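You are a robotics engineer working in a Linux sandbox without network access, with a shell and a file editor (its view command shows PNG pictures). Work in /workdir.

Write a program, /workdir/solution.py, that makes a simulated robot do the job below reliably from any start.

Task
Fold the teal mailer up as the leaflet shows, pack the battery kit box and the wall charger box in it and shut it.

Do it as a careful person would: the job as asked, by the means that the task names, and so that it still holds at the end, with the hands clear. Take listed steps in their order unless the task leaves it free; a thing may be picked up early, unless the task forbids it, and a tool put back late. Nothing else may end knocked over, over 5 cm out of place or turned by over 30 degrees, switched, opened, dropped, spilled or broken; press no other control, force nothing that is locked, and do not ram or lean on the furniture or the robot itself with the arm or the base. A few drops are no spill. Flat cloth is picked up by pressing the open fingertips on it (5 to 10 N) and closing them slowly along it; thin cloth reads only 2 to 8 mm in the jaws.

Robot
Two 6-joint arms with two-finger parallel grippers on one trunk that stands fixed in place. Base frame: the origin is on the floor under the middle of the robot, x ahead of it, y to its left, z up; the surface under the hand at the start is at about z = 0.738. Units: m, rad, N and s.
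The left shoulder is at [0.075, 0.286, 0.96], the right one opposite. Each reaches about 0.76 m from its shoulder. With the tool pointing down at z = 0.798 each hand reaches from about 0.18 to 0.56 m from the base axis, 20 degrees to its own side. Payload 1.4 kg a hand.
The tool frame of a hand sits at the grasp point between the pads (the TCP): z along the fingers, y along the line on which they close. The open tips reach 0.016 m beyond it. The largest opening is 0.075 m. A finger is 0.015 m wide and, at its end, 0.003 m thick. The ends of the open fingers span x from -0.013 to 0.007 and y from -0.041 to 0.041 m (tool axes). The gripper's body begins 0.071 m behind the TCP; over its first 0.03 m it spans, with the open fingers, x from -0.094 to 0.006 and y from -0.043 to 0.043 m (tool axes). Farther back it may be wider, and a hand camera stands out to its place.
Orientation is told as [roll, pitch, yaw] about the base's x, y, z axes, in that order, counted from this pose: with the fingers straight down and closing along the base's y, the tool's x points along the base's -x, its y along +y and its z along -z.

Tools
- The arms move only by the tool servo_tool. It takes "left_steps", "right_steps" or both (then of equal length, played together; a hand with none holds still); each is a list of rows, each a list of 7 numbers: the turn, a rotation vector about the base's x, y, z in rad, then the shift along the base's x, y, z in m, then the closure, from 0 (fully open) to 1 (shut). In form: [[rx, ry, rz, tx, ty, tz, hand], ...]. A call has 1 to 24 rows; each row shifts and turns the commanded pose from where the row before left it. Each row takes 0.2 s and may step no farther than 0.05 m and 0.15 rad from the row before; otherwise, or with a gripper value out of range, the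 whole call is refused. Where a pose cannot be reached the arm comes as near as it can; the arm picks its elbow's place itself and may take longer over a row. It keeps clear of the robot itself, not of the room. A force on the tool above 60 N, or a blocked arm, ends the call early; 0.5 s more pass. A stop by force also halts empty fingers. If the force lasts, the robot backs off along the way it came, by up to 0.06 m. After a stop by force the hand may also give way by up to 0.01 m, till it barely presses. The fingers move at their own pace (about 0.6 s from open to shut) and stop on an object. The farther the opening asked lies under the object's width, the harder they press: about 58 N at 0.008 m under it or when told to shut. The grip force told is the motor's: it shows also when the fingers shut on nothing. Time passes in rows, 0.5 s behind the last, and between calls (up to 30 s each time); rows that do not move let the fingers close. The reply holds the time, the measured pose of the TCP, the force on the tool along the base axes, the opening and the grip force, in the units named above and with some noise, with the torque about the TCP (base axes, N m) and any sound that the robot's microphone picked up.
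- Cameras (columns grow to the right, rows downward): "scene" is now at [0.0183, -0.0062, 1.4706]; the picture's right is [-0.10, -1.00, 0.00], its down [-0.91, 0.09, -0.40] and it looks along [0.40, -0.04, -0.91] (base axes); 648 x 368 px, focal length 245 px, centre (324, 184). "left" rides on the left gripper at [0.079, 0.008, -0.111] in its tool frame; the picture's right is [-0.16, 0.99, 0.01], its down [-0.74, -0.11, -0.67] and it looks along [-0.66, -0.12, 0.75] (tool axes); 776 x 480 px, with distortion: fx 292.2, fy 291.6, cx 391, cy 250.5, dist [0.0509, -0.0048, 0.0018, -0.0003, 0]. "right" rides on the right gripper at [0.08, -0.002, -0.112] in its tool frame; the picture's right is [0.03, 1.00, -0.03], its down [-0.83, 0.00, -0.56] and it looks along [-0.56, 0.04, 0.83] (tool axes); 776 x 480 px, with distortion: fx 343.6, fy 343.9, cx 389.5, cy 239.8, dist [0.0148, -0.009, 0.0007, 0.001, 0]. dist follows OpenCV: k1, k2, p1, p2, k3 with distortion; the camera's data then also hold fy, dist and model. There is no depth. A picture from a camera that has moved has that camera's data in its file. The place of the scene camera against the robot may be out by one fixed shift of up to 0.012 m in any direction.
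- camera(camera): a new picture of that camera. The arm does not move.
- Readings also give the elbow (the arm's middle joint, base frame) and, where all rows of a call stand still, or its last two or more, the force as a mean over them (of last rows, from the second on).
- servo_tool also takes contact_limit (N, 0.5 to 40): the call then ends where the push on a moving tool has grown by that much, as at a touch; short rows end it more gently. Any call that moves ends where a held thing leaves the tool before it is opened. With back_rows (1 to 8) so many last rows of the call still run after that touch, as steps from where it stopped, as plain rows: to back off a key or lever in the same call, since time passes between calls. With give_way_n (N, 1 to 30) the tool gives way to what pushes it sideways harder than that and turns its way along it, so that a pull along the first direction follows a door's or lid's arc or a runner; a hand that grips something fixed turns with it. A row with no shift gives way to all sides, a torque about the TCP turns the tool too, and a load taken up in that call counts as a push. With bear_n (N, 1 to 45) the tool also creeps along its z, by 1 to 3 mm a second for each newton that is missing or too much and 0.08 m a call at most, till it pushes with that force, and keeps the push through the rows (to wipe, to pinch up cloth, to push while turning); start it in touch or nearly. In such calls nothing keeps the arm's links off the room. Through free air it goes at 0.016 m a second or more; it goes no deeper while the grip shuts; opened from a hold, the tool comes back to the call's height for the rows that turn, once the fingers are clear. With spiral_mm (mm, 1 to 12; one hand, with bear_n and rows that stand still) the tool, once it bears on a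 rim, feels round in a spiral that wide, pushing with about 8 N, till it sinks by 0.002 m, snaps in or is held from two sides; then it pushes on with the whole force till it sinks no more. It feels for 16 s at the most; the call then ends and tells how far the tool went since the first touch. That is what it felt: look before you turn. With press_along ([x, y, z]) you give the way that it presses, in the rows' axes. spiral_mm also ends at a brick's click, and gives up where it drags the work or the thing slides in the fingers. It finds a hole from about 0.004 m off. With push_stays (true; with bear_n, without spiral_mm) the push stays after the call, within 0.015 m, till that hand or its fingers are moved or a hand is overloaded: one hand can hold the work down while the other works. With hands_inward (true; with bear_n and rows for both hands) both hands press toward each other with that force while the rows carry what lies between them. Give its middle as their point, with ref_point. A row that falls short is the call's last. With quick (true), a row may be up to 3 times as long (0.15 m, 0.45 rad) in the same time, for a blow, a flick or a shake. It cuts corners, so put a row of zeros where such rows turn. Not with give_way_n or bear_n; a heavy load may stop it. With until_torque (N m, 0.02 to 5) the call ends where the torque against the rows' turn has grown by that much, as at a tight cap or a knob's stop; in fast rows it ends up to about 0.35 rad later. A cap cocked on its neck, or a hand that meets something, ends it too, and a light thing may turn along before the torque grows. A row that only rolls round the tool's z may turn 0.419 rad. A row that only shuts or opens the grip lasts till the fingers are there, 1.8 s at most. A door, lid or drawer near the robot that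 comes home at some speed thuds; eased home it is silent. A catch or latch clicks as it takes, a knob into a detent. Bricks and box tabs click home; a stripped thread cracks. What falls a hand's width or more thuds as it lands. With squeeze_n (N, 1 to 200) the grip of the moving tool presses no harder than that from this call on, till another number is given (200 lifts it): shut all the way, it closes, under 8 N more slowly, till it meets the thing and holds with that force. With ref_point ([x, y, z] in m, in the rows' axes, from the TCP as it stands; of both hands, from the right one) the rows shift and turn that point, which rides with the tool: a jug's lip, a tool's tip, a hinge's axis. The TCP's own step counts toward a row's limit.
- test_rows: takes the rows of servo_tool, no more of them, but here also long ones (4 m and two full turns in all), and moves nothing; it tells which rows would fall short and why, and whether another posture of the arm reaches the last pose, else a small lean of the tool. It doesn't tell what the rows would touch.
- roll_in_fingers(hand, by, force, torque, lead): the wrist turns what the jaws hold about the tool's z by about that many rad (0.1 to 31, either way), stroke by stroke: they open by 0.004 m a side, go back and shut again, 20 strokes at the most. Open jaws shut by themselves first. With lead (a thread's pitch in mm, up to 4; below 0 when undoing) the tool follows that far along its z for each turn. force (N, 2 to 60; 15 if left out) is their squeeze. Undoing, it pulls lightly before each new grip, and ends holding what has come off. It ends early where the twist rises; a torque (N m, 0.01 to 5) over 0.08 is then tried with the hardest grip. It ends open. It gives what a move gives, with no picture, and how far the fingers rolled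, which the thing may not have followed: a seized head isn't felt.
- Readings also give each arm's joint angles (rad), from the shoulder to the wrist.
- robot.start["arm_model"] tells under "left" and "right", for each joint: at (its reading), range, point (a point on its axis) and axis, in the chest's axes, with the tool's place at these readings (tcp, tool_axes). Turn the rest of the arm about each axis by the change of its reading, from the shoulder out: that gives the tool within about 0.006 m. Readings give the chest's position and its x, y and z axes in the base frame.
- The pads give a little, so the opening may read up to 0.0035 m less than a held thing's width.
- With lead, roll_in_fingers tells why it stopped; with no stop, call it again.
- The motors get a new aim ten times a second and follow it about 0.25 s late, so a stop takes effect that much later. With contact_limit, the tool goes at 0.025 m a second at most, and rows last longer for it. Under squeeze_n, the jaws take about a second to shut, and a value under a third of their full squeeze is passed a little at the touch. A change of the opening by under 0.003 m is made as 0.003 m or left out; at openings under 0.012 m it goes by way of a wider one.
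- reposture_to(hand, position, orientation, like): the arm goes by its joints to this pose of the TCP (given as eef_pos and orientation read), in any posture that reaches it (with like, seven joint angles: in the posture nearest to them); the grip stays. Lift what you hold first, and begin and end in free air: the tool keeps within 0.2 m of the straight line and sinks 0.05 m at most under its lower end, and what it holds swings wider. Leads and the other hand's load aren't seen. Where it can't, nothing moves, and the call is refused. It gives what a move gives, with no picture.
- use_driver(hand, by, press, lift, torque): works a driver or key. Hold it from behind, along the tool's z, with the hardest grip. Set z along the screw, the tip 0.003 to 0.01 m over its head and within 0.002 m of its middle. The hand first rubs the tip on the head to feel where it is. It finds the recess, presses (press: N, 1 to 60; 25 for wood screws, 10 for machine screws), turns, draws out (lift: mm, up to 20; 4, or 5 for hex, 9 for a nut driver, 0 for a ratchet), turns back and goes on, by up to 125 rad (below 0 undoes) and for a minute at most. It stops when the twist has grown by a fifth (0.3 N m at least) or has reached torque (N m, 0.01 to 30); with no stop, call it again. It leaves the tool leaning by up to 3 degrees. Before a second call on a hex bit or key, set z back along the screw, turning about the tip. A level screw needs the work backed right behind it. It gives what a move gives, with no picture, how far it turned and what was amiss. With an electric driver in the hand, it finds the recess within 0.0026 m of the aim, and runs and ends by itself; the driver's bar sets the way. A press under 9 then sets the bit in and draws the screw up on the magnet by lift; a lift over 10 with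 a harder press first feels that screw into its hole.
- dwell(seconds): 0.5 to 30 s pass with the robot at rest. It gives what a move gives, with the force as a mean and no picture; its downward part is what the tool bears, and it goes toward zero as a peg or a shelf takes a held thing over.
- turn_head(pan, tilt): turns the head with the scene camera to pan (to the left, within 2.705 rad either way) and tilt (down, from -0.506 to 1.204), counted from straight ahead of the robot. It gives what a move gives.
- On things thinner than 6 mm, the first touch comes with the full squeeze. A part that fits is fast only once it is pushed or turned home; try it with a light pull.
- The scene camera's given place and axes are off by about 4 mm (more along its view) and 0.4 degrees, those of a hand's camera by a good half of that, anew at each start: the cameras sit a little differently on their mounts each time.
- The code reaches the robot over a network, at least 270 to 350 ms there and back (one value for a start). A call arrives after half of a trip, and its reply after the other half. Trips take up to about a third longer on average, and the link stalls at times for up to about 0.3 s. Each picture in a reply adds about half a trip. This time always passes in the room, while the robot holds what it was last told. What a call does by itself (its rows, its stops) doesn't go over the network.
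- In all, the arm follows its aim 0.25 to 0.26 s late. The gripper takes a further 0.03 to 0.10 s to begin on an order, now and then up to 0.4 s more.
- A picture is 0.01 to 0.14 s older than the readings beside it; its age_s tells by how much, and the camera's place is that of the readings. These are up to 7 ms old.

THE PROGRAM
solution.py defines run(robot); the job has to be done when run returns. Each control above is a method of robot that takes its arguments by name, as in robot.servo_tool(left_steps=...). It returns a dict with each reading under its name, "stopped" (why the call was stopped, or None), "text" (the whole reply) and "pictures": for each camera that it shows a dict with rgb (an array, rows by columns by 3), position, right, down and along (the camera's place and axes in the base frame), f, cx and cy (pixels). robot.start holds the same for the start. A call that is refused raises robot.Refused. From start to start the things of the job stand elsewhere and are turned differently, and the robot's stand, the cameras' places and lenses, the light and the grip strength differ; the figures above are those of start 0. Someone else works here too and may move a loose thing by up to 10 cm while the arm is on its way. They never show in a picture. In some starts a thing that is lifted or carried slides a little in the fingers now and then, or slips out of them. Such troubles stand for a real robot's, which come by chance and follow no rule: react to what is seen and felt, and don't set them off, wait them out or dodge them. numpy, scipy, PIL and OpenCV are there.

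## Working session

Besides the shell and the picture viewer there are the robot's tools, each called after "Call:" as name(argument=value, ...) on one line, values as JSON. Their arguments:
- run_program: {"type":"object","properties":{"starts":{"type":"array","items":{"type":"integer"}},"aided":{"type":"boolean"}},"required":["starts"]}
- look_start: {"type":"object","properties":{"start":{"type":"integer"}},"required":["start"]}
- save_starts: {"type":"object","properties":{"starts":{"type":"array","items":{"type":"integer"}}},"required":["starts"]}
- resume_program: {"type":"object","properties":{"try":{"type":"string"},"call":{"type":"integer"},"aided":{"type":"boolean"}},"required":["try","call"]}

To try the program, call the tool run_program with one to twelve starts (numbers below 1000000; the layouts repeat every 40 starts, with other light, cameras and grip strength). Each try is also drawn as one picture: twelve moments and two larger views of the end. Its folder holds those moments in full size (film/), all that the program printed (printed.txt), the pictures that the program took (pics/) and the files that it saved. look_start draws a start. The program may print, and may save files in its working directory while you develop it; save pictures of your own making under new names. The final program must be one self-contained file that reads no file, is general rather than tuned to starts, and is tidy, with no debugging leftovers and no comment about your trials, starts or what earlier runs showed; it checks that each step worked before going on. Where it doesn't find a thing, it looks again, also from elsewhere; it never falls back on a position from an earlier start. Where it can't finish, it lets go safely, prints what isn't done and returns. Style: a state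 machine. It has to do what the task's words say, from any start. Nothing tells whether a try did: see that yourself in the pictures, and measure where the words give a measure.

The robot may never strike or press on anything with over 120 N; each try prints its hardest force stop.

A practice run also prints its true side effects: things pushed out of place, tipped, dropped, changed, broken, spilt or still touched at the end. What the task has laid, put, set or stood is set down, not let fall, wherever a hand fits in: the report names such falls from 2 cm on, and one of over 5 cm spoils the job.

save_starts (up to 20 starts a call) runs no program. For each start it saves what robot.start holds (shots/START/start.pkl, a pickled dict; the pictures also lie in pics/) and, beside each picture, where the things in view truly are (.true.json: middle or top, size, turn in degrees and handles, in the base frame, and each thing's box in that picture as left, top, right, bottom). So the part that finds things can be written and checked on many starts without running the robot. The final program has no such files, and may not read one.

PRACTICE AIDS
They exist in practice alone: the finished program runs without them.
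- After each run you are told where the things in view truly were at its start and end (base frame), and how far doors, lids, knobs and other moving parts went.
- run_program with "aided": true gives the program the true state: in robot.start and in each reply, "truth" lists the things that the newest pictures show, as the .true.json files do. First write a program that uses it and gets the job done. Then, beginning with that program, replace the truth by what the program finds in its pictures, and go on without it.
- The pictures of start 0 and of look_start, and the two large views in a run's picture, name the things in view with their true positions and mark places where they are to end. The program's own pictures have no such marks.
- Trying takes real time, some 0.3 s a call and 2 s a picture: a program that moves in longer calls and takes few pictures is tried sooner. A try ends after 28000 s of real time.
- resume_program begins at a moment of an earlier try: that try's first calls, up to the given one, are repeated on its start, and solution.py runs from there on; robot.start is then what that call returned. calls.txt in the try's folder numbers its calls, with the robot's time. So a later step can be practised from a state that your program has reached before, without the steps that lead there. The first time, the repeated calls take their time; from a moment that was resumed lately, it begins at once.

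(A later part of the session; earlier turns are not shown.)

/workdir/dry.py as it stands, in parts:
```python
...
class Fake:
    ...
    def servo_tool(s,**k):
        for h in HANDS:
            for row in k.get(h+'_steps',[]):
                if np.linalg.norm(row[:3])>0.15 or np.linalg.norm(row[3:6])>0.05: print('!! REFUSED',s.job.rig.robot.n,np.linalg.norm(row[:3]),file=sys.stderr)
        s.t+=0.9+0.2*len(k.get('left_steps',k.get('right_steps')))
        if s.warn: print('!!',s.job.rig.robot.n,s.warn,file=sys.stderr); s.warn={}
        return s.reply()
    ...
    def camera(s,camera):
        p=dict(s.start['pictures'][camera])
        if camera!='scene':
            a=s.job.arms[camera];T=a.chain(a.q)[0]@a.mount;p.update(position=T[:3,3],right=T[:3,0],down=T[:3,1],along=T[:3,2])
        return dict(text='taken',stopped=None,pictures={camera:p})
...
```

```bash
cd /workdir && cat src/m_job.py
```

```text
# ---------------------------------------------------------------- looking and handling

TABLE_ABOUT = 0.738


class Cramped(Trouble):
    """There is no room for a motion."""


class Moved(Trouble):
    """A thing no longer lies where it was seen."""


def hidden_creases(m):
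    """The creases that can hardly be seen under a side wall that is rolled over, or that the latched sides hold fast."""
    fast = ["front", "back", "left outer", "right outer"] if all(map(m.latched, HANDS)) else []
    return fast + [name for side in HANDS if m.angles[side + " outer"] > 30 for name in side_parts(side)[1 if m.rolled(side) else 3:]]


def doubts(m, changed=()):
    """How far the mailer may be off from what is known of it."""
    fast = [name for side in HANDS if m.latched(side) for name in (side + " outer", "front", "back")]
    fast += ["lid"] if m.angles["lid"] > 25 else []
    creases = [0.5 if name in hidden_creases(m) else 12 if name in changed else 1.5 if name in fast else 6 if m.angles[name] > 6 else 2
               for name in NAMES[1:]]
    return spread(0.008, 0.05, creases, tilt=0.1 if 3 < m.angles["back"] < 35 else 0.002)


def track_mailer(views, states):
    """Fit the mailer to pictures after a step that was to lead it through these states, and may have stopped short."""
    changed = [name for name in NAMES[1:] if np.ptp([state.angles[name] for state in states]) > 4]

    def best(guesses, *others):
        return max([*others, *(Sighting(views, guess, doubts(guess, changed)) for guess in guesses)],
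                   key=lambda seen: (max(seen.mailer.angles.values()) < 140, seen.score))

    def differ(a, b):
        return np.abs(a.stack - b.stack)[:, :3, :3].max() > 0.25 or np.abs(a.place - b.place)[:3, 3].max() > 0.015

    guesses = []
    for state in states[::-1]:
        rocked = [state.lying(), state.lying(state.angles["back"])] if 3 < state.angles["back"] < 70 else [state]
        guesses += [guess for guess in rocked if all(differ(guess, other) for other in guesses)]
    seen = best(guesses)
    for share, turn in ((0.5, 45), (0.35, 180)):
        if seen.share() < share:
            seen = best([search_mailer(views[-1], guess, turn) for guess in {states[0], states[-1]}], seen)
    for crease in NAMES[1:]:
        shares = [seen.share(name, unseen=crease not in changed) for name in NAMES if crease in (name, PANELS[name].parent)]
        if min(shares) < 0.4 and crease not in hidden_creases(seen.mailer):
            angle = seen.best_angle(crease)
            if abs(angle - seen.mailer.angles[crease]) > 7:
                seen = best([seen.mailer.bent({crease: angle})], seen)
    if max(state.angles["lid"] for state in states) > 25:
        lid, likeness = lid_angle(seen)
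        if likeness > 0.8:
            changed = ["flap"]
            return best([seen.mailer.bent({"lid": lid, "flap": flap, **wings}) for flap in (50, 70, 90, 105)
                         for wings in ({}, {side + " wing": 88 for side in HANDS})])
    return best([seen.mailer])


def pairs(m, motion, hold, hands=HANDS):
    return [{hand: partial(motion, m.lying()), OTHER[hand]: partial(hold, m)} for hand in hands]


def parts(paths, first, last):
    return {path.hand: path.stops[first:last] for path in paths}


class Worker:
    """Keeps track of the mailer and the boxes, and carries motions out."""

    def __init__(self, robot):
        self.rig = Rig(robot)
        self.arms = self.rig.arms
        self.planner = Planner(self.arms)
        self.things = self.planner.things
        self.mailer = None
        self.table = None
        self.calibrated_at = None
        self.handling = None
        self.holder = None
        self.folder = "left"
        self.passed = []
        self.latching = set()
        self.clicked = set()
        self.filled = False
        self.leeway = 0.005

    @property
    def cartons(self):
        return [self.things[name] for name in CARTONS if name in self.things]

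    def best_fit(self, choices, tries):
        """Paths for the choice of motions that fits the room best, and their lack of room."""
        fits = []
        for scatter in (0, 0.5, 0.7, 0.7)[:tries]:
            for motions in choices:
                fits.append(self.planner.fit(motions, scatter))
            paths, lack, _ = min(fits, key=lambda fit: fit[2])
            if lack < 0.004:
                break
        return paths, lack

    def plan(self, *choices, limit=0.016, tries=4):
        paths, lack = self.best_fit(choices, tries)
        if lack > limit:
            raise Cramped("there is no room for a motion")
        return paths

    def travel(self, goals, openings=None):
        """Bring the arms to these joint angles and openings, one after the other."""
        openings = {hand: arm.opening if arm.cargo else 0.0 for hand, arm in self.arms.items()} | (openings or {})

        def go(hand, q):
            arm = self.arms[hand]
            if np.allclose(q, arm.goal_q, atol=1e-3) and arm.opening == openings[hand]:
                return True
            room = self.planner.lacks(self.planner.bodies(hand, arm.goal_q, openings[hand]), self.mailer).max() < 0.002
            for opening in dict.fromkeys([openings[hand]] * int(room) + [arm.opening]):
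                route = self.planner.route(hand, q, opening, self.mailer)
                if route:
                    self.rig.open_to(hand, opening)
                    if not opening and not arm.cargo and arm.width > 0.0012:
                        raise Trouble("the fingers have caught something")
                    self.rig.swing({hand: route})
                    self.rig.open_to(hand, openings[hand])
                    return True
            return False

        waiting = [hand for hand, q in goals.items() if not go(hand, q)]
        if waiting and (waiting[1:] or len(goals) == 1) and not np.any(self.arms[OTHER[waiting[0]]].push):
            go(OTHER[waiting[0]], self.arms[OTHER[waiting[0]]].rest)
        if not all(go(hand, goals[hand]) for hand in waiting):
            raise Trouble("an arm finds no free way")

    def approach(self, paths):
        self.travel({path.hand: path.joints[0] for path in paths}, {path.hand: path.stops[0].opening for path in paths})

    def follow(self, path, first=1, last=None, holder=None):
        """Go along a part of a path; the holding hand braces against the push. Card that proves stiff is pushed harder."""
        stops = path.stops[first:last]
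        cuts = [0] + [k + 1 for k, stop in enumerate(stops[:-1]) if stop.exact or stop.then] + [len(stops)]
        for a, b in zip(cuts, cuts[1:]):
            moves, end = {path.hand: stops[a:b]}, stops[b - 1]
            if holder:
                held = holder.stops[-1]
                moves[holder.hand] = [replace(held, force=held.force - np.multiply(stop.force, [0.5, 0.5, 0]))
                                      for stop in stops[a:b]]
            self.passed += [stop.mailer for stop in stops[a:b]]
            self.rig.move(moves)
            if end.then:
                getattr(self.rig, end.then)(path.hand, end)
            elif end.exact and np.any(end.force):
                self.rig.press_on(path.hand)
                gain = np.linalg.norm(self.arms[path.hand].push) / np.linalg.norm(end.force)
                stops = [replace(stop, force=np.multiply(stop.force, gain)) for stop in stops]
            elif end.exact:
                self.rig.arrive(path.hand)

    def hold(self, holder):
        self.approach([holder])
        self.check_stayed()
        self.follow(holder)
        self.holder = holder.hand

    def let_go(self, holder):
        self.holder = None
        self.rig.move({holder.hand: holder.stops[-2::-1]})

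    def withdraw(self):
        """Let go and draw each hand back along its fingers, as far as there is room."""
        holder, self.holder = self.holder, None
        for hand in sorted(HANDS, key=lambda hand: hand == holder):
            self.rig.relax(None if hand == holder else holder)
            arm = self.arms[hand]
            ways = 0.3 * EZ - 0.8 * arm.goal[:3, 2], EZ + 0.1 * EX
            for back, way in product((0.11, 0.08, 0.05, 0.025), ways) if arm.tip[2, 3] < self.planner.table + 0.25 else ():
                stop = Stop(pose(back * way) @ arm.goal, arm.opening)
                q, miss = arm.solve(stop.pose, arm.goal_q)
                bodies, other = self.planner.bodies(hand, q, arm.opening), self.planner.bodies(OTHER[hand])
                if max(miss - 0.01, 0.015 - deck_gap(bodies[1]), self.planner.lack_between(bodies, other)) < 0.005:
                    self.rig.move({hand: [stop]})
                    break

    def find_blank(self):
        """Find the flat blank from the head; the level that it lies on tells how the head's camera sits."""
        for pan in (0.1, 0.5, -0.3):
            self.rig.call("turn_head", pan=pan, tilt=1.05)
            view = self.rig.look("scene")
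            view.cov = np.diag(np.repeat([0.002, 0.007], 3) ** 2)
            seen = Sighting([view], search_mailer(view, Mailer(pose([0.4, 0.1, TABLE_ABOUT]))), spread(0.01, 0.05, 0.1, 0.01))
            seen = Sighting([view], seen.mailer.lying(), spread(0.005, 0.02, 0.1, 0.01))
            if seen.share() > 0.55:
                self.rig.scene_fix = self.rig.scene_fix @ inv(view.pose) @ seen.cameras[0]
                view.pose = seen.cameras[0]
                self.mailer = Mailer(seen.mailer.lying().place)
                self.planner.table = self.mailer.place[2, 3] - HALF_CARD
                return view
        raise Trouble("the flat mailer is not to be seen")

    def calibrate(self):
        """Learn each arm's errors from how the flat blank looks in its camera."""
        for hand, arm in self.arms.items():
            for figures in SURVEY:
                paths, lack, _ = self.planner.fit({hand: partial(survey, self.mailer, *figures)})
                if lack > 0.005:
                    continue
                self.approach(paths)
                seen = Sighting([self.rig.look(hand)], self.mailer, spread(1e-5, 1e-5, 0.01, 1e-5, 1e-5))
                if seen.counts[0] > 50 and seen.share() > 0.55:
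                    arm.calibrate(seen.cameras[0], seen.cov[-6:, -6:])
            self.travel({hand: arm.rest})
            if len(arm.sightings) < 4:
                raise Trouble("a hand's camera does not find the mailer")
        self.calibrated_at = self.mailer.place

    def spot_cartons(self, views, sought=None):
        """Note where the boxes lie; gives the names of those that no view shows.

        Unless a box is sought, it only counts if it is seen clearly and near to where it was."""
        missing = []
        for name in CARTONS:
            known = name != sought and self.things.get(name)
            found = [(misfit, carton) for view in views
                     for misfit, carton in search_carton(view, name, self.mailer, self.planner.table)
                     if not known or (misfit < 0.25 and np.linalg.norm(gap(known.place, carton.place)[0]) < 0.16)]
            if found:
                self.things[name] = min(found, key=lambda pair: pair[0])[1]
            else:
                missing.append(name)
        return missing

    def seek(self, name):
        """Look for a box with the hands' cameras, first where it was last seen."""
        spots = [self.things[name].place[:2, 3]] if name in self.things else []
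        for x, y in spots + [(x, y) for y in (-0.15, -0.4, 0.1, 0.4) for x in (0.35, 0.55)]:
            hand = "right" if y < 0.15 else "left"
            with suppress(Trouble):
                self.approach(self.plan({hand: partial(look_at, self.mailer, np.array([x, y, self.planner.table]), 330, 70)}))
                if name not in self.spot_cartons([self.rig.look("scene"), self.rig.look(hand)], name):
                    self.handling = None
                    return
        raise Trouble(f"the {name} is not to be found")

    def see(self):
        """See how the mailer and the boxes are now."""
        views = [self.rig.look(name) for name in (*HANDS, "scene")]
        seen = track_mailer(views, [*self.passed, self.mailer])
        if seen.share() < 0.35:
            raise Trouble("the mailer does not look as it should")
        m = seen.mailer.lying(seen.mailer.tilt * (seen.mailer.tilt > 2))
        self.clicked |= self.latching if self.rig.clicks else set()
        for side in filter(m.rolled, HANDS):
            m = m.bent(dict(zip(side_parts(side), [90] * 5 if side in self.clicked else [88, 50, 105, 90, 90])))
        self.clicked = set(filter(m.latched, HANDS))
        if self.clicked:
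            upright = 86 + 2 * len(self.clicked)
            m = m.bent({"front": upright, "back": upright, "lid": m.angles["lid"] + m.angles["back"] - upright})
        self.mailer = Mailer(pose((self.planner.table + HALF_CARD - m.hinge[2]) * EZ) @ m.place, m.angles)
        if not self.filled:
            self.spot_cartons(views[::-1])

    def observe(self, expected=None):
        """Step back and look."""
        self.passed.insert(0, self.mailer)
        self.mailer = expected or self.mailer
        self.approach(self.plan({hand: partial(watch, self.mailer) for hand in HANDS}, limit=0.05))
        for hand in HANDS:
            self.rig.fix_aim(hand)
        self.see()
        self.passed = []

    def check_stayed(self):
        """Make sure that nobody has moved the mailer while the arms were on their way."""
        seen = Sighting([self.rig.look("scene")], self.mailer, doubts(self.mailer))
        shift, turn = gap(self.mailer.place, seen.mailer.place)
        if len(seen.fits) > 25 and (seen.share() < 0.35 or max(np.linalg.norm(shift), abs(turn[2]) / 8) > self.leeway):
            self.leeway += 0.003
            raise Moved("the mailer has been moved")

    def begin(self, *choices):
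        paths = self.plan(*choices)
        self.approach(paths[::-1])
        self.check_stayed()
        return paths

    def fold(self, motion, hold, hands):
        """One of these hands makes the motion while the other holds the mailer."""
        work, holder = self.plan(*pairs(self.mailer, motion, hold, hands))
        self.folder = work.hand
        self.hold(holder)
        self.mailer = holder.stops[-1].mailer
        self.approach([work])
        self.rig.clicks, self.latching = 0, {work.hand} if motion is fold_side else set()
        held = sum(stop.held for stop in work.stops)
        try:
            self.follow(work, last=held, holder=holder)
        finally:
            if motion is fold_side:
                self.passed.append(self.mailer.bent(dict(zip(side_parts(work.hand), SPRUNG_SIDE))))
            if motion is tuck_flap:
                self.passed.append(self.mailer.bent(MISSED_TUCK))
        self.let_go(holder)
        if work.stops[held:]:
            self.follow(work, held)
        self.observe(work.stops[-1].mailer)

    def flatten(self):
        """Tip the mailer back onto its base."""
        holder, = self.plan(*({hand: partial(hold_base, self.mailer)} for hand in HANDS))
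< truncated lines 315-365 >
...er for other in self.cartons if other is not carton])

    def carry(self, name, goals_for):
        """Carry a box to the first that suits of a hand's goals; a box that can't be gripped is drawn nearer instead."""
        carton, gripped = self.things[name], False
        distance = {hand: np.linalg.norm(carton.place[:2, 3] - SHOULDER[hand]) for hand in HANDS}
        for hand in sorted(HANDS, key=lambda hand: distance[hand] + 0.1 * SIDE[hand]):
            if stretch(hand, spot_of(carton)[None])[0] > 0.11:
                continue
            self.travel({OTHER[hand]: self.arms[OTHER[hand]].rest})
            ends = self.grips(hand, carton)
            gripped |= bool(ends)
            for goal in goals_for(hand) if ends else ():
                packing = self.mailer.contains(goal[:3, 3])
                for end in ends:
                    if self.fits(hand, end, goal, packing):
                        self.handling, self.things[name] = name, end
                        self.move_carton(hand, name, partial(shift_carton, self.mailer, goal, packing))
                        return self.seek(name)
        hand = min(HANDS, key=distance.get)
        if gripped and distance[hand] < 0.45:
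            raise Cramped(f"the {name} can't be carried to its place")
        self.travel({OTHER[hand]: self.arms[OTHER[hand]].rest})
        motion, goal = draw_carton, nearer_spot(carton, hand, self.table, self.beside(carton))
        if carton.place[0, 3] < 0.26:
            motion, goal = nudge_carton, pose((0.28 - carton.place[0, 3]) * EX) @ carton.place
        self.handling = name
        self.follow(self.reach_carton(hand, name, partial(motion, self.mailer, goal)))
        self.things[name] = replace(carton, place=goal)
        return self.seek(name)

    def move_carton(self, hand, name, motion):
        rig, arm = self.rig, self.arms[hand]
        path = self.reach_carton(hand, name, motion)
        over, _, around, above, there = path.stops
        self.follow(path, last=3)
        carton = self.things[name]
        rig.clasp(hand, carton.size[1] / MM)
        arm.cargo = replace(self.things.pop(name), place=inv(around.pose) @ carton.place)
        try:
            rig.move({hand: [replace(over, opening=arm.opening)]})
            self.travel({hand: path.joints[3]})
            rig.settle([hand])
            self.check_stayed()
        except Trouble:
            if arm.grip > 0.8:
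                self.travel({hand: path.joints[0]})
                self.set_down(hand, around, over)
            raise
        else:
            self.set_down(hand, there, above)
        finally:
            if arm.cargo:
                self.things[name], arm.cargo = replace(carton, place=pose([*arm.tip[:2, 3], self.table.z])), None

    def set_down(self, hand, there, above):
        rig, arm = self.rig, self.arms[hand]
        rig.move({hand: [above.shifted((there.pose[2, 3] + 0.012 - above.pose[2, 3]) * EZ, opening=arm.opening)]})
        rig.settle([hand])
        rig.move({hand: [there.shifted(-0.001 * EZ, opening=arm.opening, speed=0.03)]})
        carton, arm.cargo = arm.cargo, None
        self.things[carton.name] = replace(carton, place=there.pose @ carton.place)
        rig.open_to(hand, there.opening)
        rig.move({hand: [above]}, squeeze_n=200)


# ---------------------------------------------------------------- the job

class Stuck(Exception):
    """A step has been tried too often."""


# Fits and searches that come up empty raise the latter two.
MISHAPS = Trouble, ValueError, LookupError


class Job(Worker):
    """A state machine. Each state checks its step against what was last seen and names the next state;
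    after anything is done to the mailer, the checks begin again from the first."""

    def __init__(self, robot):
        super().__init__(robot)
        self.tries = Counter()
        self.state = "survey"

    def count(self, step, most=6):
        self.tries[step] += 1
        if self.tries[step] > most:
            raise Stuck(f"{step} did not work")

    def attempt(self, motion, hold, side=None):
        """Try a fold; where either hand may do it and it has failed twice, the hands swap their parts if they can."""
        step, hands = f"{side or ''} {motion.__name__}".strip().replace("_", " "), [side] if side else HANDS
        self.count(step)
        if not side and self.tries[step] in (3, 5):
            swapped = [OTHER[self.folder]]
            hands = swapped if self.best_fit(pairs(self.mailer, motion, hold, swapped), 2)[1] < 0.006 else hands
        with self.needing_room():
            self.fold(motion, hold, hands)
        return "clear"

    @contextmanager
    def needing_room(self):
        """A step that finds no room gets the mailer moved elsewhere."""
        self.tries["sliding the mailer"] = 0
        try:
            yield
        except Cramped:
            self.shun_spot(10)
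            raise

    def shun_spot(self, weight):
        self.table.snags[self.mailer.flat][tuple(spot_of(self.mailer))] += weight

    def choose_spot(self):
        """The best spot for the mailer; while it is flat, the first folds are planned there beforehand."""
        m, snags = self.mailer.lying(), self.table.snags[True]
        while (spot := tuple(best_spot(m, self.table))) not in snags and m.flat and len(snags) < 20:
            boxes, there = {name: self.things.pop(name) for name in CARTONS}, Mailer(m.place).at(*spot)
            lack = max(self.best_fit(choices, 1)[1] for choices in (pairs(there, lift_front, hold_back_middle),
                                                                    pairs(there.tipped(8), raise_front, hold_back)))
            snags[spot] = np.clip((lack - 0.005) / 0.002, 0, 4) ** 2
            self.things.update(boxes)
        return np.array(spot)

    def packing_goals(self, carton, side, hand):
        """The box's place in the mailer, well behind the flap; or, if the hand can't take it for that, places where it can."""
        if self.grips(hand, carton, True):
            return [self.mailer.place @ pose([0.009, side * (0.06 - carton.size[1] / 2), HALF_CARD])]
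        spots = parking_spots(carton, hand, self.table, taken(self.mailer, []) - 0.08, self.beside(carton))
        return (spot for spot in spots if self.grips(hand, replace(carton, place=spot), True))

    def survey(self):
        self.count("finding the things")
        self.rig.swing({hand: [arm.rest] for hand, arm in self.arms.items()})
        view = self.find_blank()
        missing = self.spot_cartons([view])
        self.calibrate()
        for name in missing:
            self.seek(name)
        self.table = self.things["surroundings"] = Table(view, self.mailer, self.cartons)
        return "clear"

    def clear(self):
        """Put the boxes out of the way of the folding."""
        if all(map(self.mailer.latched, HANDS)):
            return "finish" if self.mailer.closed else "place"
        zone = working_zone(self.mailer, self.table, self.choose_spot())
        for carton in sorted(self.cartons, key=lambda carton: carton.place[0, 3]):
            spots = partial(parking_spots, carton, table=self.table, zone=zone, others=self.beside(carton))
            now, best = crowding(carton, [spot_of(carton), spot_of(replace(carton, place=spots("right")[0]))], zone)
            step = f"moving the {carton.name} aside"
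            if now > best + (0.04 if self.tries[step] else 0.005) and self.tries[step] < 6:
                self.count(step)
                self.carry(carton.name, spots)
                return "clear"
        return "place"

    def place(self):
        """Slide the mailer to where both hands can work on it."""
        m = self.mailer.lying()
        spot = self.choose_spot()
        now, best = awkwardness(m, self.table, np.array([spot_of(m), spot]))
        slides, off = self.tries["sliding the mailer"], np.linalg.norm((spot - spot_of(m)) * [1, 0.6, 0.15])
        fragile = (self.mailer.tilt > (10 if m.flat else 4) or m.tucked
                   or (self.filled and m.angles["lid"] > 25 and not self.tries["tuck flap"]))
        if now > best + 2 + slides ** 2 and off > 0.008 + 0.003 * slides and slides < 5 and not fragile:
            self.count("sliding the mailer")
            self.slide_mailer(spot)
            return "clear"
        if max(m.angles.values()) < 4 and np.linalg.norm(gap(self.calibrated_at, m.place)[0]) > 0.08:
            self.travel({hand: arm.rest for hand, arm in self.arms.items()})
            self.mailer = Mailer(m.place)
            self.calibrate()
        return "walls"

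    def walls(self):
        angles = self.mailer.angles
        if angles["back"] < 3 and angles["front"] < 25:
            side = "left" if self.mailer.heading < 0 else "right"
            bent = [side for side in (side, OTHER[side]) if angles[side + " front ear"] > 6]
            if not bent and 2 * self.tries["lift front"] > self.tries[side + " lift ear"]:
                return self.attempt(lift_ear, hold_inside, side)
            return self.attempt(lift_front, hold_back_middle, *bent[:1])
        if self.mailer.flat:
            self.attempt(raise_front, hold_back)
            # A lid that stays down may lie under the leaflet's edge.
            self.table.margin += 0.012 * (self.mailer.angles["back"] < 12 and self.mailer.angles["front"] > 25)
            return "clear"
        if self.mailer.tilt > 4 and (angles["back"] >= 35 or self.tries["laying the base flat"] < 2):
            self.count("laying the base flat")
            if self.tries["laying the base flat"] == 2:
                self.slide_mailer(spot_of(self.mailer.lying()) - 0.02 * EX)
            else:
                self.flatten()
            return "clear"
        if angles["back"] < 35:
            return self.attempt(raise_back, hold_base)
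        for wall, motion, hold in (("back", crease_back, hold_side), ("front", crease_front, hold_side)):
            if angles[wall] < 82 - 5 * self.tries["crease " + wall] and max(angles[f"{side} {wall} ear"] for side in HANDS) < 45:
                return self.attempt(motion, hold)
        return "ears"

    def ears(self):
        for side in HANDS:
            for ear, motion in ((" back ear", crease_back_ear), (" front ear", twist_front_ear)):
                if self.mailer.angles[side + ear] < 66 and self.mailer.angles[side + " outer"] < 20:
                    return self.attempt(motion, hold_side, side)
        return "sides"

    def sides(self):
        m = self.mailer
        tries = {side: self.tries[side + " fold side"] for side in HANDS if not m.latched(side)}
        if len(tries) == 1 and m.angles["lid"] > 3 + 2 * sum(self.tries[side + " lean lid"] for side in HANDS):
            return self.attempt(lean_lid, hold_wall, *tries)
        for side in tries:
            outer, top, inner = (m.angles[name] for name in side_parts(side)[:3])
            edge = m.point(side + " inner", 0, SIDE[side] * 250)[2] - m.place[2, 3]
            if edge < 0.015 + 0.003 * (tries[side] - self.tries[side + " lift side"] // 2) and outer < 30:
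                return self.attempt(lift_side, hold_inside, side)
            if outer < 32 and top + inner > 60:
                return self.attempt(pull_side, hold_inside, side)
        for side in tries:
            for wall, motion in (("front", stand_front), ("back", stand_back)):
                if len(tries) == 2 and m.angles[wall] < 80 - 8 * max(0, self.tries["stand " + wall] - tries[side]):
                    return self.attempt(motion, hold_inside)
            return self.attempt(fold_side, hold_inside, side)
        return "flaps" if self.filled else "pack"

    def pack(self):
        m = self.mailer
        near, far = sorted(self.cartons, key=lambda carton: np.linalg.norm(gap(carton.place, m.place)[0]))
        for carton, other in ((near, far), (far, near)):
            if not m.contains(carton.points(FLANKS)):
                self.count(f"packing the {carton.name}", 8)
                mine, others = (apply(inv(m.place), box.place[:3, 3])[1] for box in (carton, other))
                side = np.sign(mine * (not m.contains(other.place[:3, 3])) - others)
                with self.needing_room():
                    self.carry(carton.name, partial(self.packing_goals, carton, side))
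                return "clear"
        self.filled = True
        for carton in self.cartons:
            del self.things[carton.name]
        return "flaps"

    def flaps(self):
        angles = self.mailer.angles
        if angles["lid"] < 25:
            for side in HANDS:
                if angles[side + " wing"] < 38:
                    return self.attempt(twist_wing, hold_wall, side)
            if angles["flap"] < 72 - 7 * self.tries["twist flap"]:
                return self.attempt(twist_flap, hold_wall)
        return "shut"

    def shut(self):
        m = self.mailer
        if m.angles["lid"] < 25:
            self.count("leading the wings in")
            paths = self.begin({hand: partial(lead_wings, m) for hand in HANDS})
            self.passed += [stop.mailer for stop in paths[0].stops]
            self.rig.move(parts(paths, 1, 2))
            self.rig.settle(HANDS)
            self.rig.move(parts(paths, 2, None))
            self.observe(paths[0].stops[-1].mailer.bent({"lid": 45}))
            return "clear"
        if m.tucked:
            self.count("pressing the lid shut")
            path, = self.begin(*({hand: partial(press_lid, m)} for hand in HANDS))
            self.follow(path)
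            self.observe(path.stops[-1].mailer)
            return "clear"
        if m.angles["lid"] > 58:
            return self.attempt(lift_lid, hold_rim)
        slack = m.angles["flap"] < 64 - 12 * (self.tries["crease flap"] > self.tries["tuck flap"])
        return self.attempt(crease_flap if slack else tuck_flap, hold_rim)

    def recover(self):
        """Let go, step back and look again."""
        self.count("recovering", 24)
        self.withdraw()
        if not self.table:
            return "survey"
        with suppress(Trouble):
            self.see()
        self.observe()
        if self.handling:
            self.seek(self.handling)
        return "clear"

    def finish(self):
        self.travel({hand: arm.rest for hand, arm in self.arms.items()})
        return "done"

    def give_up(self):
        with suppress(*MISHAPS):
            self.withdraw()
            if self.mailer:
                self.finish()
        return "done"

    def step(self):
        try:
            self.state = getattr(self, self.state)()
        except Stuck as why:
            print(f"Not done: {why}, so the mailer is not folded, packed and shut.")
            self.state = "give_up"
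        except MISHAPS as why:
            print(f"In state {self.state}: {why}")
            self.state = "recover"


def run(robot):
    job = Job(robot)
    while job.state != "done":
        job.step()
```

```bash
cd /workdir && sed -n 14,265p src/e_rig.py; ls runs/201_start178; sed -n 60,130p runs/201_start178/calls.txt | cut -c1-150 | awk 'NR%3==0'
```

```text
class Stop:
    """A pose of the fingertips on a path, the opening (mm) and push (N) there, and what the mailer does then.

    The fingers may touch and clasp what is named. The push acts at a point told from the fingertips."""
    pose: np.ndarray
    opening: float = 0.0
    force: tuple = (0.0, 0.0, 0.0)
    mailer: Mailer = None
    touch: tuple = ()
    clasp: tuple = ()
    speed: float = 0.08
    pause: int = 0
    exact: bool = False
    then: str = None
    held: bool = True
    trimmed: bool = True
    at: tuple = (0.0, 0.0, 0.0)

    def shifted(self, by, **changes):
        return replace(self, pose=pose(by) @ self.pose, **changes)

    def rows_from(self, last):
        shift, turn = gap(last.pose, self.pose)
        return 1 + int(max(np.linalg.norm(shift) / (0.2 * self.speed), np.linalg.norm(turn) / min(0.1, 1.5 * self.speed),
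                           np.linalg.norm(np.subtract(self.force, last.force)) / min(4, 80 * self.speed),
                           abs(self.opening - last.opening) / 8 * (self.speed < 0.07)))


class Rig:
    """Moves the fingertips to true poses and takes pictures."""

    def __init__(self, robot):
        self.robot = robot
        self.arms = {hand: Arm(robot.start, hand) for hand in HANDS}
        self.scene_fix = np.eye(4)
        self.clicks = 0

    def call(self, name, **arguments):
        try:
            reply = getattr(self.robot, name)(**arguments)
        except self.robot.Refused as refusal:
            raise Trouble(f"a call was refused: {refusal}") from refusal
        for arm in self.arms.values():
            arm.take(reply)
        return self.listen(reply)

    def listen(self, reply):
        self.clicks += sum(line.count("click") for line in reply["text"].split("\n") if line.startswith("heard"))
        return reply

    def look(self, name):
        view = View(name, self.listen(self.robot.camera(camera=name))["pictures"][name])
        if name == "scene":
            view.pose = view.pose @ self.scene_fix
        else:
            arm = self.arms[name]
            arm.q = arm.solve_read(view.pose @ inv(arm.mount), arm.q)
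            view.pose = arm.true_camera(arm.q, arm.way)
            doubt = np.interp(len(arm.sightings), [0, 1, 5, 7], [6, 3.5, 2.5, 1])
            view.cov = np.diag(np.repeat([0.003, 0.012], 3) * doubt) ** 2
        for hand, arm in self.arms.items():
            balls = arm.balls(arm.q, arm.width / MM)
            view.hide(np.vstack([balls[:2 * len(FINGER) + 25], balls[-6:]]) if hand == name else balls)
        return view

    def send(self, aims, **options):
        """Send one call's worth of aims. Gives how many are done, and why the call was cut short if it was."""
        rows, passed, ends = {hand: [] for hand in aims}, {hand: [] for hand in aims}, [0]
        count = len(next(iter(aims.values())))
        for k in range(int(np.ceil(count / np.ceil(count / 22)))):
            gaps = {hand: gap(self.arms[hand].aim, aims[hand][k][0]) for hand in aims}
            pieces = 1 + int(max(max(np.linalg.norm(shift) / 0.048, np.linalg.norm(turn) / 0.145)
                                 for shift, turn in gaps.values()))
            if k and ends[-1] + pieces > 24:
                break
            ends.append(ends[-1] + pieces)
            for hand, (shift, turn) in gaps.items():
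                arm, (aim, opening) = self.arms[hand], aims[hand][k]
                rows[hand] += [np.r_[turn / pieces, shift / pieces, np.clip(1 - opening / WIDE, 0, 1)].tolist()] * pieces
                passed[hand] += [blend(arm.aim, aim, (piece + 1) / pieces) for piece in range(pieces)]
                arm.aim = aim
        reply = self.call("servo_tool", **{hand + "_steps": rows[hand] for hand in aims}, **options)
        why = reply["stopped"] or next((line for line in reply["text"].split("\n") if "out of reach" in line), None)
        if not why:
            return len(ends) - 1, None
        row = re.search(r"row (\d+)", why)
        row = np.clip(int(row[1]) if row else 1, 1, ends[-1])
        for hand, arm in self.arms.items():
            if reply["stopped"] or hand + " hand out of reach" in reply["text"]:
                arm.aim, arm.aim_known = read_pose(reply, hand), False
            elif hand in aims:
                arm.aim, arm.aim_known = passed[hand][row - 1], False
        return int(np.searchsorted(ends, row)) - 1, why

    def play(self, aims, **options):
        """Go through lists of aims. Card that slips from the fingers, or a row a little short, is no reason to stop."""
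        hitches, carrying = 0, any(self.arms[hand].cargo for hand in aims)
        while any(aims.values()):
            done, why = self.send(aims, **options)
            if why:
                hitches += 1
                short = re.search(r"short by ([\d.]+) m", why)
                done += hitches * bool(short)
                if hitches > 8 or not (float(short[1]) < 0.05 if short else "left the tool" in why and not carrying):
                    raise Trouble(why)
            aims = {hand: rest[done:] for hand, rest in aims.items()}

    def fix_aim(self, hand):
        """After a call that was cut short, tell the robot the hand's aim anew."""
        arm = self.arms[hand]
        turn = Rotation.from_matrix(arm.aim[:3, :3] @ TOOL_DOWN).as_euler("xyz")
        if arm.aim_known and np.linalg.norm(gap(arm.tip, arm.goal)[0]) < 0.01:
            return
        with suppress(Trouble):
            self.call("reposture_to", hand=hand, position=arm.aim[:3, 3].tolist(), orientation=turn.tolist(),
                      like=np.insert(arm.aim_q, 2, 0).tolist())
            arm.aim_known = True

    def move(self, paths, **options):
        """Lead the fingertips along straight lines through stops; the hands pass their k-th stops together."""
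        arms = {hand: self.arms[hand] for hand in paths}
        last = {hand: Stop(arm.goal, arm.opening, arm.push) for hand, arm in arms.items()}
        rows, first = {hand: [] for hand in paths}, {hand: arm.opening for hand, arm in arms.items()}
        for stops in zip(*paths.values()):
            stops = dict(zip(paths, stops))
            count = max(stops[hand].rows_from(last[hand]) for hand in paths)
            for hand, arm in arms.items():
                a, b = last[hand], stops[hand]
                arm.push_at = b.at
                for u in np.arange(1, count + 1) / count:
                    arm.push = (1 - u) * np.asarray(a.force) + u * np.asarray(b.force)
                    arm.opening = b.opening + (1 - u) * (a.opening - b.opening)
                    arm.trim *= 1 if b.trimmed else 0.75
                    rows[hand].append(arm.row_to(arm.solve(blend(a.pose, b.pose, u), arm.goal_q)[0]))
                rows[hand] += [arm.row_to(arm.goal_q)] * max(stop.pause for stop in stops.values())
            last = stops
        if any(opening != first[hand] for hand in paths for _, opening in rows[hand]):
            # The fingers answer about a row sooner than the arm.
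            for hand in paths:
                aims, openings = zip(*rows[hand])
                rows[hand] = list(zip(aims + aims[-1:], (first[hand],) + openings))
        self.play(rows, **options)

    def settle(self, hands, within=0.0012, tries=3):
        """Trim the aims until the fingertips rest where they should."""
        for _ in range(tries):
            rows = {}
            for hand in hands:
                arm = self.arms[hand]
                if np.linalg.norm(gap(arm.tip, arm.goal)[0]) > within:
                    goal = arm.goal_q
                    short = goal - arm.q
                    arm.trim += 0.8 * short * (short * arm.way > 0)
                    arm.trim += 0.5 * short * (short * arm.way <= 0)
                    arm.goal_q = goal - short * (np.abs(short) > 0.002)
                    rows[hand] = [arm.row_to(goal)]
            if not rows:
                return
            self.play(rows)

    def arrive(self, hand):
        self.settle([hand], tries=1)
        shift = gap(self.arms[hand].tip, self.arms[hand].goal)[0]
        if np.linalg.norm(shift) > 0.009 and self.arms[hand].force @ unit(shift) < -4:
            raise Trouble("something is in the way of the fingers")
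        self.settle([hand], tries=2)

    def steady(self, hand, stop):
        self.settle([hand], 0.002)

    def skim(self, hand, stop):
        """Ease the fingertips off the table if they have met it sooner than reckoned."""
        arm = self.arms[hand]
        rise = gap(arm.goal, arm.tip)[0][2]
        if rise > 0.0035:
            arm.trim += arm.solve(pose(rise * EZ) @ arm.goal, arm.goal_q)[0] - arm.goal_q

    def check_hold(self, hand, stop, within=0.022):
        if np.linalg.norm(gap(self.arms[hand].tip, stop.pose)[0]) > within:
            raise Trouble("the finger has slipped off the card")

    def check_pinch(self, hand, stop):
        if self.arms[hand].width < 0.0008:
            raise Trouble("the fingers have missed the card")

    def press_on(self, hand, within=0.0012, tries=5):
        """Push harder until the fingertips have got as far as they should against what resists them."""
        arm = self.arms[hand]
        way = unit(arm.push)
        for _ in range(tries):
            short = gap(arm.tip, arm.goal)[0] @ way
            if short < within:
                return
            stiffness = 1 / (way @ arm.compliance() @ way)
            self.move({hand: [Stop(arm.goal, arm.opening, arm.push + min(3.0, 0.3 + stiffness * short) * way)]})

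    def press_lightly(self, hand, stop):
        """Push only a little harder where the finger may slip off the card's edge."""
        self.press_on(hand, tries=2)

    def slide(self, paths):
        """Drag what the hands hold along these stops, and pull harder at the end until it has come all the way."""
        arms = {hand: self.arms[hand] for hand in paths}
        offsets = {hand: gap(arm.tip, arm.goal)[0] for hand, arm in arms.items()}
        self.move(paths)
        for _ in range(4):
            shorts = {hand: (gap(arm.tip, arm.goal)[0] - offsets[hand]) * [1, 1, 0] for hand, arm in arms.items()}
            if max(map(np.linalg.norm, shorts.values())) < 0.004:
                return
            self.move({hand: [Stop(arm.goal, arm.opening, arm.push + np.clip(200 * shorts[hand], -1.5, 1.5), pause=1)]
                       for hand, arm in arms.items()})

    def ratchet(self, hand, stop):
        """Squeeze again and again until the doubled wall is as thin as it should be."""
        self.check_hold(hand, stop, 0.035)
        arm, stop = self.arms[hand], replace(stop, speed=0.08)
        for _ in range(8):
            if arm.width > 0.0105:
                self.move({hand: [replace(stop, opening=arm.width / MM + 7, pause=1), stop]})
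        if arm.width < 0.005:
            raise Trouble("the side wall has slipped from the fingers")

    def press_home(self, hand, stop):
        """Until both tabs click: squeeze the wall's foot over its slots, hold it there lightly while pressing harder, and let go."""
        arm, across, push = self.arms[hand], stop.pose[:3, 1], np.linalg.norm(stop.force)
        most = min(62, push * 0.275 / np.abs(arm.lead(arm.goal_q, stop.force, stop.at)).max())
        for force in (46, 49, 51, 52):
            if self.clicks >= 2:
                return
            push = min(push + np.clip(force - np.linalg.norm(arm.force), -4, 8), most)
            eased = replace(stop, pose=arm.goal, pause=0)
            self.move({hand: [eased, replace(eased, opening=0, pause=1)]})
            shift, turn = gap(stop.pose, arm.tip)
            square = pose(stop.pose[:3, 3] + across * (shift @ across), rotv(turn - across * (turn @ across)) @ stop.pose[:3, :3])
            pressed = replace(stop, pose=square, force=push * unit(stop.force))
            self.move({hand: [replace(pressed, opening=0, pause=12)]}, squeeze_n=2)
            self.move({hand: [pressed]})
            self.play({hand: [(arm.aim, arm.opening)]}, squeeze_n=200)

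    def relax(self, holder=None):
        """Let the arms rest where they are and open the fingers; only a hand that holds the mailer down goes on doing so."""
        for hand, arm in self.arms.items():
            arm.push, arm.trim, arm.goal_q = -10.0 * (hand == holder) * EZ, np.zeros(6), arm.q
            if not arm.cargo and arm.width > 0.001 and hand != holder:
                arm.opening = np.clip(arm.width / MM + 12, 44, WIDE)
        self.play({hand: [arm.row_to(arm.q)] * 3 for hand, arm in self.arms.items()}, squeeze_n=200)

    def open_to(self, hand, opening, rows=1, **options):
        if opening != self.arms[hand].opening:
            self.arms[hand].opening = opening
            self.play({hand: [(self.arms[hand].aim, opening)] * rows}, **options)

calls.txt
film
film.png
pics
printed.txt
solution.py
62 127.4 s servo_tool
65 131.7 s servo_tool
68 141.6 s servo_tool
71 144.1 s camera
74 147.9 s servo_tool
77 151.8 s servo_tool
80 158.5 s servo_tool
83 162.7 s camera
86 171.1 s camera
89 175.5 s servo_tool
92 179.5 s servo_tool
95 184.2 s servo_tool
98 188.8 s servo_tool
101 193.1 s servo_tool
104 198.2 s servo_tool
107 202.7 s servo_tool
110 206.9 s servo_tool
113 210.9 s servo_tool
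116 216.1 s servo_tool
119 220.6 s servo_tool
122 225.3 s servo_tool
125 231.4 s servo_tool
128 232.8 s camera
```

```bash
cd /workdir && sed -n 313,366p src/m_job.py; sed -n 84,130p runs/201_start178/calls.txt | awk '{printf "%s:%s%s ", $1,$2,substr($4,1,1)}'; echo; cat runs/201_start178/printed.txt; grep -n "def shift_carton" -A28 src/h_folds.py
```

```text
        """Tip the mailer back onto its base."""
        holder, = self.plan(*({hand: partial(hold_base, self.mailer)} for hand in HANDS))
        self.hold(holder)
        self.let_go(holder)
        self.observe(self.mailer.lying())

    def slide_mailer(self, spot):
        m = self.mailer.lying()
        move = spot - spot_of(m)
        way = sliding_way(m, self.table, spot_of(m) + move / max(1, abs(move[2]) / (50 * DEG)))
        if m.angles["lid"] > 25 and self.filled:
            holds = [dict.fromkeys(HANDS, hold_rim)]
        elif any(map(m.latched, HANDS)):
            holds = [{hand: hold_wall} for hand in filter(m.latched, HANDS)]
        elif m.angles["front"] > 25:
            holds = [{hand: hold_front} for hand in HANDS]
            way = [now.lying(self.mailer.tilt) for now in way]
        else:
            holds = [dict.fromkeys(HANDS, partial(hold_corner, diagonal)) for diagonal in (1, -1)]
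        paths = self.begin(*({hand: partial(drag, hold, way) for hand, hold in choice.items()} for choice in holds))
        self.passed += way
        self.rig.move(parts(paths, 1, 2))
        self.rig.settle([path.hand for path in paths], 0.002, 2)
        self.rig.move(parts(paths, 2, 4))
        self.rig.slide(parts(paths, 4, -4))
        self.rig.move(parts(paths, -4, None))
        self.observe(way[-1])

    def reach_carton(self, hand, name, motion):
        """Bring the hand over a box and look at it from there; gives the path for where the box truly lies."""
        for _ in range(3):
            guess = self.things[name]
            path, = self.plan({hand: partial(motion, guess)}, tries=1)
            self.approach([path])
            found, misfit = fit_carton(self.rig.look(hand), guess, self.mailer)
            if misfit > 0.55:
                break
            self.things[name] = found = found.facing(guess.heading)
            if np.linalg.norm((spot_of(found) - spot_of(guess))[:2]) < 0.012 and np.cos(found.heading - guess.heading) > 0.98:
                return self.plan({hand: partial(motion, found)}, tries=1)[0]
        raise Moved(f"the {name} has been moved")

    def fits(self, hand, carton, goal, packing):
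        return self.planner.fit({hand: partial(shift_carton, self.mailer, goal, packing, carton)})[1] < 0.006

    def grips(self, hand, carton, packing=False):
        """The box, turned each way that the hand can take it."""
        away = unit(carton.place[:2, 3] - SHOULDER[hand])
        return [end for end in map(carton.facing, (carton.heading, carton.heading + np.pi))
                if end.place[:2, 0] @ away > -0.3 and self.fits(hand, end, end.place, packing)]

    def beside(self, carton):
        return taken(self.mailer, [other for other in self.cartons if other is not carton])

84:165.6s 85:170.7s 86:171.1c 87:172.8s 88:174.4s 89:175.5s 90:176.6s 91:178.0s 92:179.5s 93:180.6s 94:182.8s 95:184.2s 96:186.0s 97:187.1s 98:188.8s 99:190.0s 100:191.6s 101:193.1s 102:194.9s 103:196.2s 104:198.2s 105:199.3s 106:201.0s 107:202.7s 108:204.3s 109:205.4s 110:206.9s 111:208.5s 112:209.9s 113:210.9s 114:212.6s 115:214.8s 116:216.1s 117:217.8s 118:219.0s 119:220.6s 120:222.1s 121:223.9s 122:225.3s 123:227.5s 124:228.9s 125:231.4s 126:231.8c 127:232.3c 128:232.8c 129:237.9s 130:239.6s 
In state clear: the fingers have missed a box
In state pack: the fingers have missed a box
524:def shift_carton(m, goal, packing, carton, pick, hand):
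525-    """Go down beside a box, and later down to its goal. The hand heads along their x; to pack, it leans back from the lid."""
526-    slant = np.interp(np.linalg.norm(carton.place[:2, 3] - SHOULDER[hand]), [0.48, 0.57], [15, 40])
527-    tilt = pick(33, 7) if packing else pick(slant, 40)
528-    entry = m.vector("base", -0.007, 0, 0.09) if m.contains(goal[:3, 3]) else 0.035 * EZ
529-    low = max(0.005 + 0.005 * np.sin(abs(tilt) * DEG), carton.size[2] - 0.017)
530-    hold = pose([0.006 * np.tan(tilt * DEG) - 0.003, 0, low], attitude(0, tilt))
531-    around = Stop(carton.place @ hold, WIDE, mailer=m, touch=(carton.name, "table"), speed=0.06)
532-    there = replace(around, pose=goal @ hold, opening=carton.size[1] / MM + 8, touch=(*CARTONS, *NAMES, "table"))
533-    return [around.shifted(0.05 * EZ), around.shifted(0.032 * EZ, exact=True), replace(around, exact=True),
534-            there.shifted(entry), there]
535-
536-
537-def nudge_carton(m, goal, carton, pick, hand):
538-    """With shut fingers, push a box that lies too near the robot's deck for a grip away from it."""
539-    way = unit(goal[:3, 3] - carton.place[:3, 3])
540-    behind = 0.008 * EZ - way / (2 * np.abs(way @ carton.place[:3, :3]) / (carton.size + 0.016)).max()
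541-    turn = attitude(-SIDE[hand] * pick(80, 60), pick(15, 30), -SIDE[hand] * pick(25, 25))
542-    first, last = (Stop(pose(place[:3, 3] + behind, turn), mailer=m, touch=(carton.name, "table"), speed=0.05)
543-                   for place in (pose(-0.008 * way) @ carton.place, goal))
544-    return [first.shifted(0.06 * EZ + 0.02 * way), first.shifted(0.028 * EZ, exact=True), first, last,
545-            last.shifted(-0.006 * way), last.shifted(0.06 * EZ)]
546-
547-
548-def draw_carton(m, goal, carton, pick, hand):
549-    """Hook both fingertips over the far edge of a box that lies too far off for a grip, and draw it nearer."""
550-    far = far_side(carton, hand)
551-    hold = pose(carton.size * (far / 2 + EZ), attitude(np.arctan2(far[1], far[0]) / DEG, pick(32, 20))) @ pose([-0.006, 0, 0.011])
552-    opening, beyond = 0.5 * (carton.size[1::-1] @ np.abs(far[:2])) / MM, pose(0.007 * far)
```

```bash
cd /workdir && cat > solution.py <<'E'
import numpy as np
def run(robot):
    r=robot.start
    h=min(('left','right'),key=lambda h:r[h+'_eef_pos'][2])
    def show(tag,r): print(tag,'w%.1f g%.1f'%(r[h+'_width']*1000,r[h+'_finger_force']),'z%.4f'%r[h+'_eef_pos'][2],end=' | ')
    print(h,r[h+'_eef_pos'],r[h+'_orientation'],r[h+'_force']); show('start',r)
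    t=[t for t in robot.camera(camera=h)['truth'] if 'charger' in t['name'] or 'kit box' in t['name']]
    print([(x['name'],x['centre'],x.get('size'),x.get('turn')) for x in t])
    def op(o,n=1,dz=0,**k): return robot.servo_tool(**{h+'_steps':[[0,0,0,0,0,dz,1-o/75]]*n},**k)
    w0=r[h+'_width']*1000
    for o in np.arange(52,42,-0.8):
        op(o+4.8); r=op(o,3,squeeze_n=2); show('%.1f'%o,r)
        if r[h+'_finger_force']>1.5:
            show('wait',op(o,3))
            show('lift',op(o,2,0.006)); show('wait',op(o,3)); show('down',op(o,2,-0.006)); print()
E
```

```text
(no output)
```

Call:
resume_program(try="201_start178", call=93, aided=true)

```text
start 178: the program ran to its end; ended at 241 s after 43 calls; force stops 0; side effects: post charger is still touched; picture: runs/202_start178/film.png
truly, at the start (base frame, m): teal mailer middle [0.28, 0.157, 0.733], turned -101.0 degrees; battery kit box middle [0.293, -0.167, 0.74], turned 106.0 degrees; teal mailer inside top [0.284, 0.156, 0.735], turned -101.0 degrees; wall charger box middle [0.395, -0.108, 0.745], turned 139.0 degrees; teal mailer left back ear middle [0.403, 0.271, 0.733], turned to 0.0 degrees (shut 90.0, open 0.0); teal mailer left outer wall middle [0.307, 0.297, 0.733], turned to 0.0 degrees (shut 90.0, open 0.0); teal mailer right inner wall middle [0.239, -0.057, 0.733], turned to 0.0 degrees (shut 90.0, open 0.0); teal mailer right back ear middle [0.352, 0.006, 0.733], turned to 0.0 degrees (shut 90.0, open 0.0); teal mailer right wall top middle [0.246, -0.021, 0.733], turned to 0.0 degrees (shut 90.0, open 0.0); teal mailer left wall top middle [0.314, 0.335, 0.733], turned to 0.0 degrees (shut 90.0, open 0.0); teal mailer back wall middle [0.379, 0.138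, 0.733], turned to -0.0 degrees (shut 90.0, open 0.0); teal mailer right outer wall middle [0.253, 0.017, 0.733], turned to 0.0 degrees (shut 90.0, open 0.0); teal mailer left inner wall middle [0.321, 0.371, 0.733], turned to 0.0 degrees (shut 90.0, open 0.0); teal mailer left lid wing middle [0.501, 0.24, 0.733], turned to 0.0 degrees (shut 90.0, open 0.0); teal mailer right lid wing middle [0.455, -0.002, 0.733], turned to 0.0 degrees (shut 90.0, open 0.0); teal mailer left front ear middle [0.208, 0.308, 0.733], turned to -0.0 degrees (shut 90.0, open 0.0)
truly, at the end (base frame, m): teal mailer middle [0.28, 0.157, 0.733], turned -101.0 degrees; battery kit box middle [0.337, -0.388, 0.74], turned -90.0 degrees; teal mailer inside top [0.284, 0.156, 0.735], turned -101.0 degrees; wall charger box middle [0.398, -0.104, 0.745], turned 138.0 degrees; teal mailer right back ear middle [0.352, 0.006, 0.733], turned to 0.0 degrees (shut 90.0, open 0.0); teal mailer right lid wing middle [0.455, -0.002, 0.733], turned to 0.0 degrees (shut 90.0, open 0.0); camera module middle [0.418, -0.26, 0.749], turned -83.0 degrees; teal mailer right inner wall middle [0.239, -0.057, 0.733], turned to 0.0 degrees (shut 90.0, open 0.0); earpiece middle [0.468, -0.254, 0.749], turned -83.0 degrees; teal mailer right wall top middle [0.246, -0.021, 0.733], turned to 0.0 degrees (shut 90.0, open 0.0); teal mailer right outer wall middle [0.253, 0.017, 0.733], turned to 0.0 degrees (shut 90.0, open 0.0); logic board middle [0.534, -0.236, 0.748], turned -83.0 degrees; camera module middle [0.423, -0.308, 0.749], turned -83.0 degrees; vibration motor middle [0.474, -0.304, 0.749], turned -83.0 degrees; charging port board middle [0.54, -0.285, 0.749], turned -83.0 degrees; teal mailer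 lid middle [0.477, 0.119, 0.733], turned to -0.0 degrees (shut 90.0, open 0.0)
truly, parts that move: teal mailer left back ear turns from 90 (shut) to 0 (open) degrees: 0 at the start, 0 to 0 on the way, 0 at the end; teal mailer left outer wall turns from 90 (shut) to 0 (open) degrees: 0 at the start, 0 to 0 on the way, 0 at the end; teal mailer right inner wall turns from 90 (shut) to 0 (open) degrees: 0 at the start, 0 to 0 on the way, 0 at the end; teal mailer right back ear turns from 90 (shut) to 0 (open) degrees: 0 at the start, 0 to 0 on the way, 0 at the end; teal mailer right wall top turns from 90 (shut) to 0 (open) degrees: 0 at the start, 0 to 0 on the way, 0 at the end; teal mailer left wall top turns from 90 (shut) to 0 (open) degrees: 0 at the start, 0 to 0 on the way, 0 at the end; teal mailer back wall turns from 90 (shut) to 0 (open) degrees: -0 at the start, -0 to -0 on the way, -0 at the end; teal mailer right outer wall turns from 90 (shut) to 0 (open) degrees: 0 at the start, 0 to 0 on the way, 0 at the end
right [0.3901, -0.097, 0.7589] [0.051, -0.234, -0.77] [-0.8, -1.0, -2.1]
start w58.1 g0.0 z0.7589 | [('battery kit box', [0.337, -0.388, 0.74], [0.106, 0.053, 0.017], None), ('wall charger box', [0.395, -0.108, 0.745], [0.084, 0.047, 0.027], None)]
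52.0 w51.0 g0.0 z0.7590 | 51.2 w50.2 g0.1 z0.7590 | 50.4 w51.3 g0.0 z0.7590 | 49.6 w50.2 g0.0 z0.7590 | 48.8 w49.3 g0.0 z0.7590 | 48.0 w46.6 g2.9 z0.7590 | wait w46.6 g3.0 z0.7590 | lift w46.6 g2.7 z0.7656 | wait w46.6 g2.9 z0.7654 | down w46.6 g2.6 z0.7651 | 
47.2 w47.7 g0.4 z0.7650 | 46.4 w46.2 g7.9 z0.7650 | wait w46.2 g7.9 z0.7650 | lift w46.2 g7.5 z0.7662 | wait w46.2 g8.2 z0.7663 | down w46.2 g8.1 z0.7658 | 
45.6 w46.0 g9.7 z0.7658 | wait w46.0 g10.0 z0.7658 | lift w46.0 g10.4 z0.7666 | wait w46.0 g10.2 z0.7667 | down w46.0 g10.0 z0.7660 | 
44.8 w46.6 g2.9 z0.7663 | wait w46.6 g3.5 z0.7663 | lift w46.6 g3.6 z0.7674 | wait w46.6 g3.0 z0.7674 | down w46.6 g2.7 z0.7668 | 
44.0 w46.9 g1.2 z0.7668 | 43.2 w46.9 g1.3 z0.7668 | 42.4 w46.9 g1.2 z0.7668 |
```

```bash
cd /workdir && cat > solution.py <<'E'
import numpy as np
def run(robot):
    r=robot.start; h='right'
    def op(o,n=1,dz=0,**k):
        r=robot.servo_tool(**{h+'_steps':[[0,0,0,0,0,dz,1-o/75]]*n},**k)
        if 'heard' in r['text']: print('HEARD',[l for l in r['text'].split('\n') if 'heard' in l])
        return r[h+'_width']*1000,r[h+'_finger_force']
    op(54); op(49,3,squeeze_n=2)
    for sq,up,o in [(2,49,44),(4,49,44),(4,48.5,43),(5,49,44),(4,50,45),(2,50,45),(2,51,46.2),(4,49,40)]:
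        print('\nsq',sq,up,o,end=': ')
        for k in range(5):
            a=op(up); b=op(o,3,squeeze_n=sq); print('%.1f>%.1f g%.1f'%(a[0],*b),end=' | ')
E
```

```text
(no output)
```

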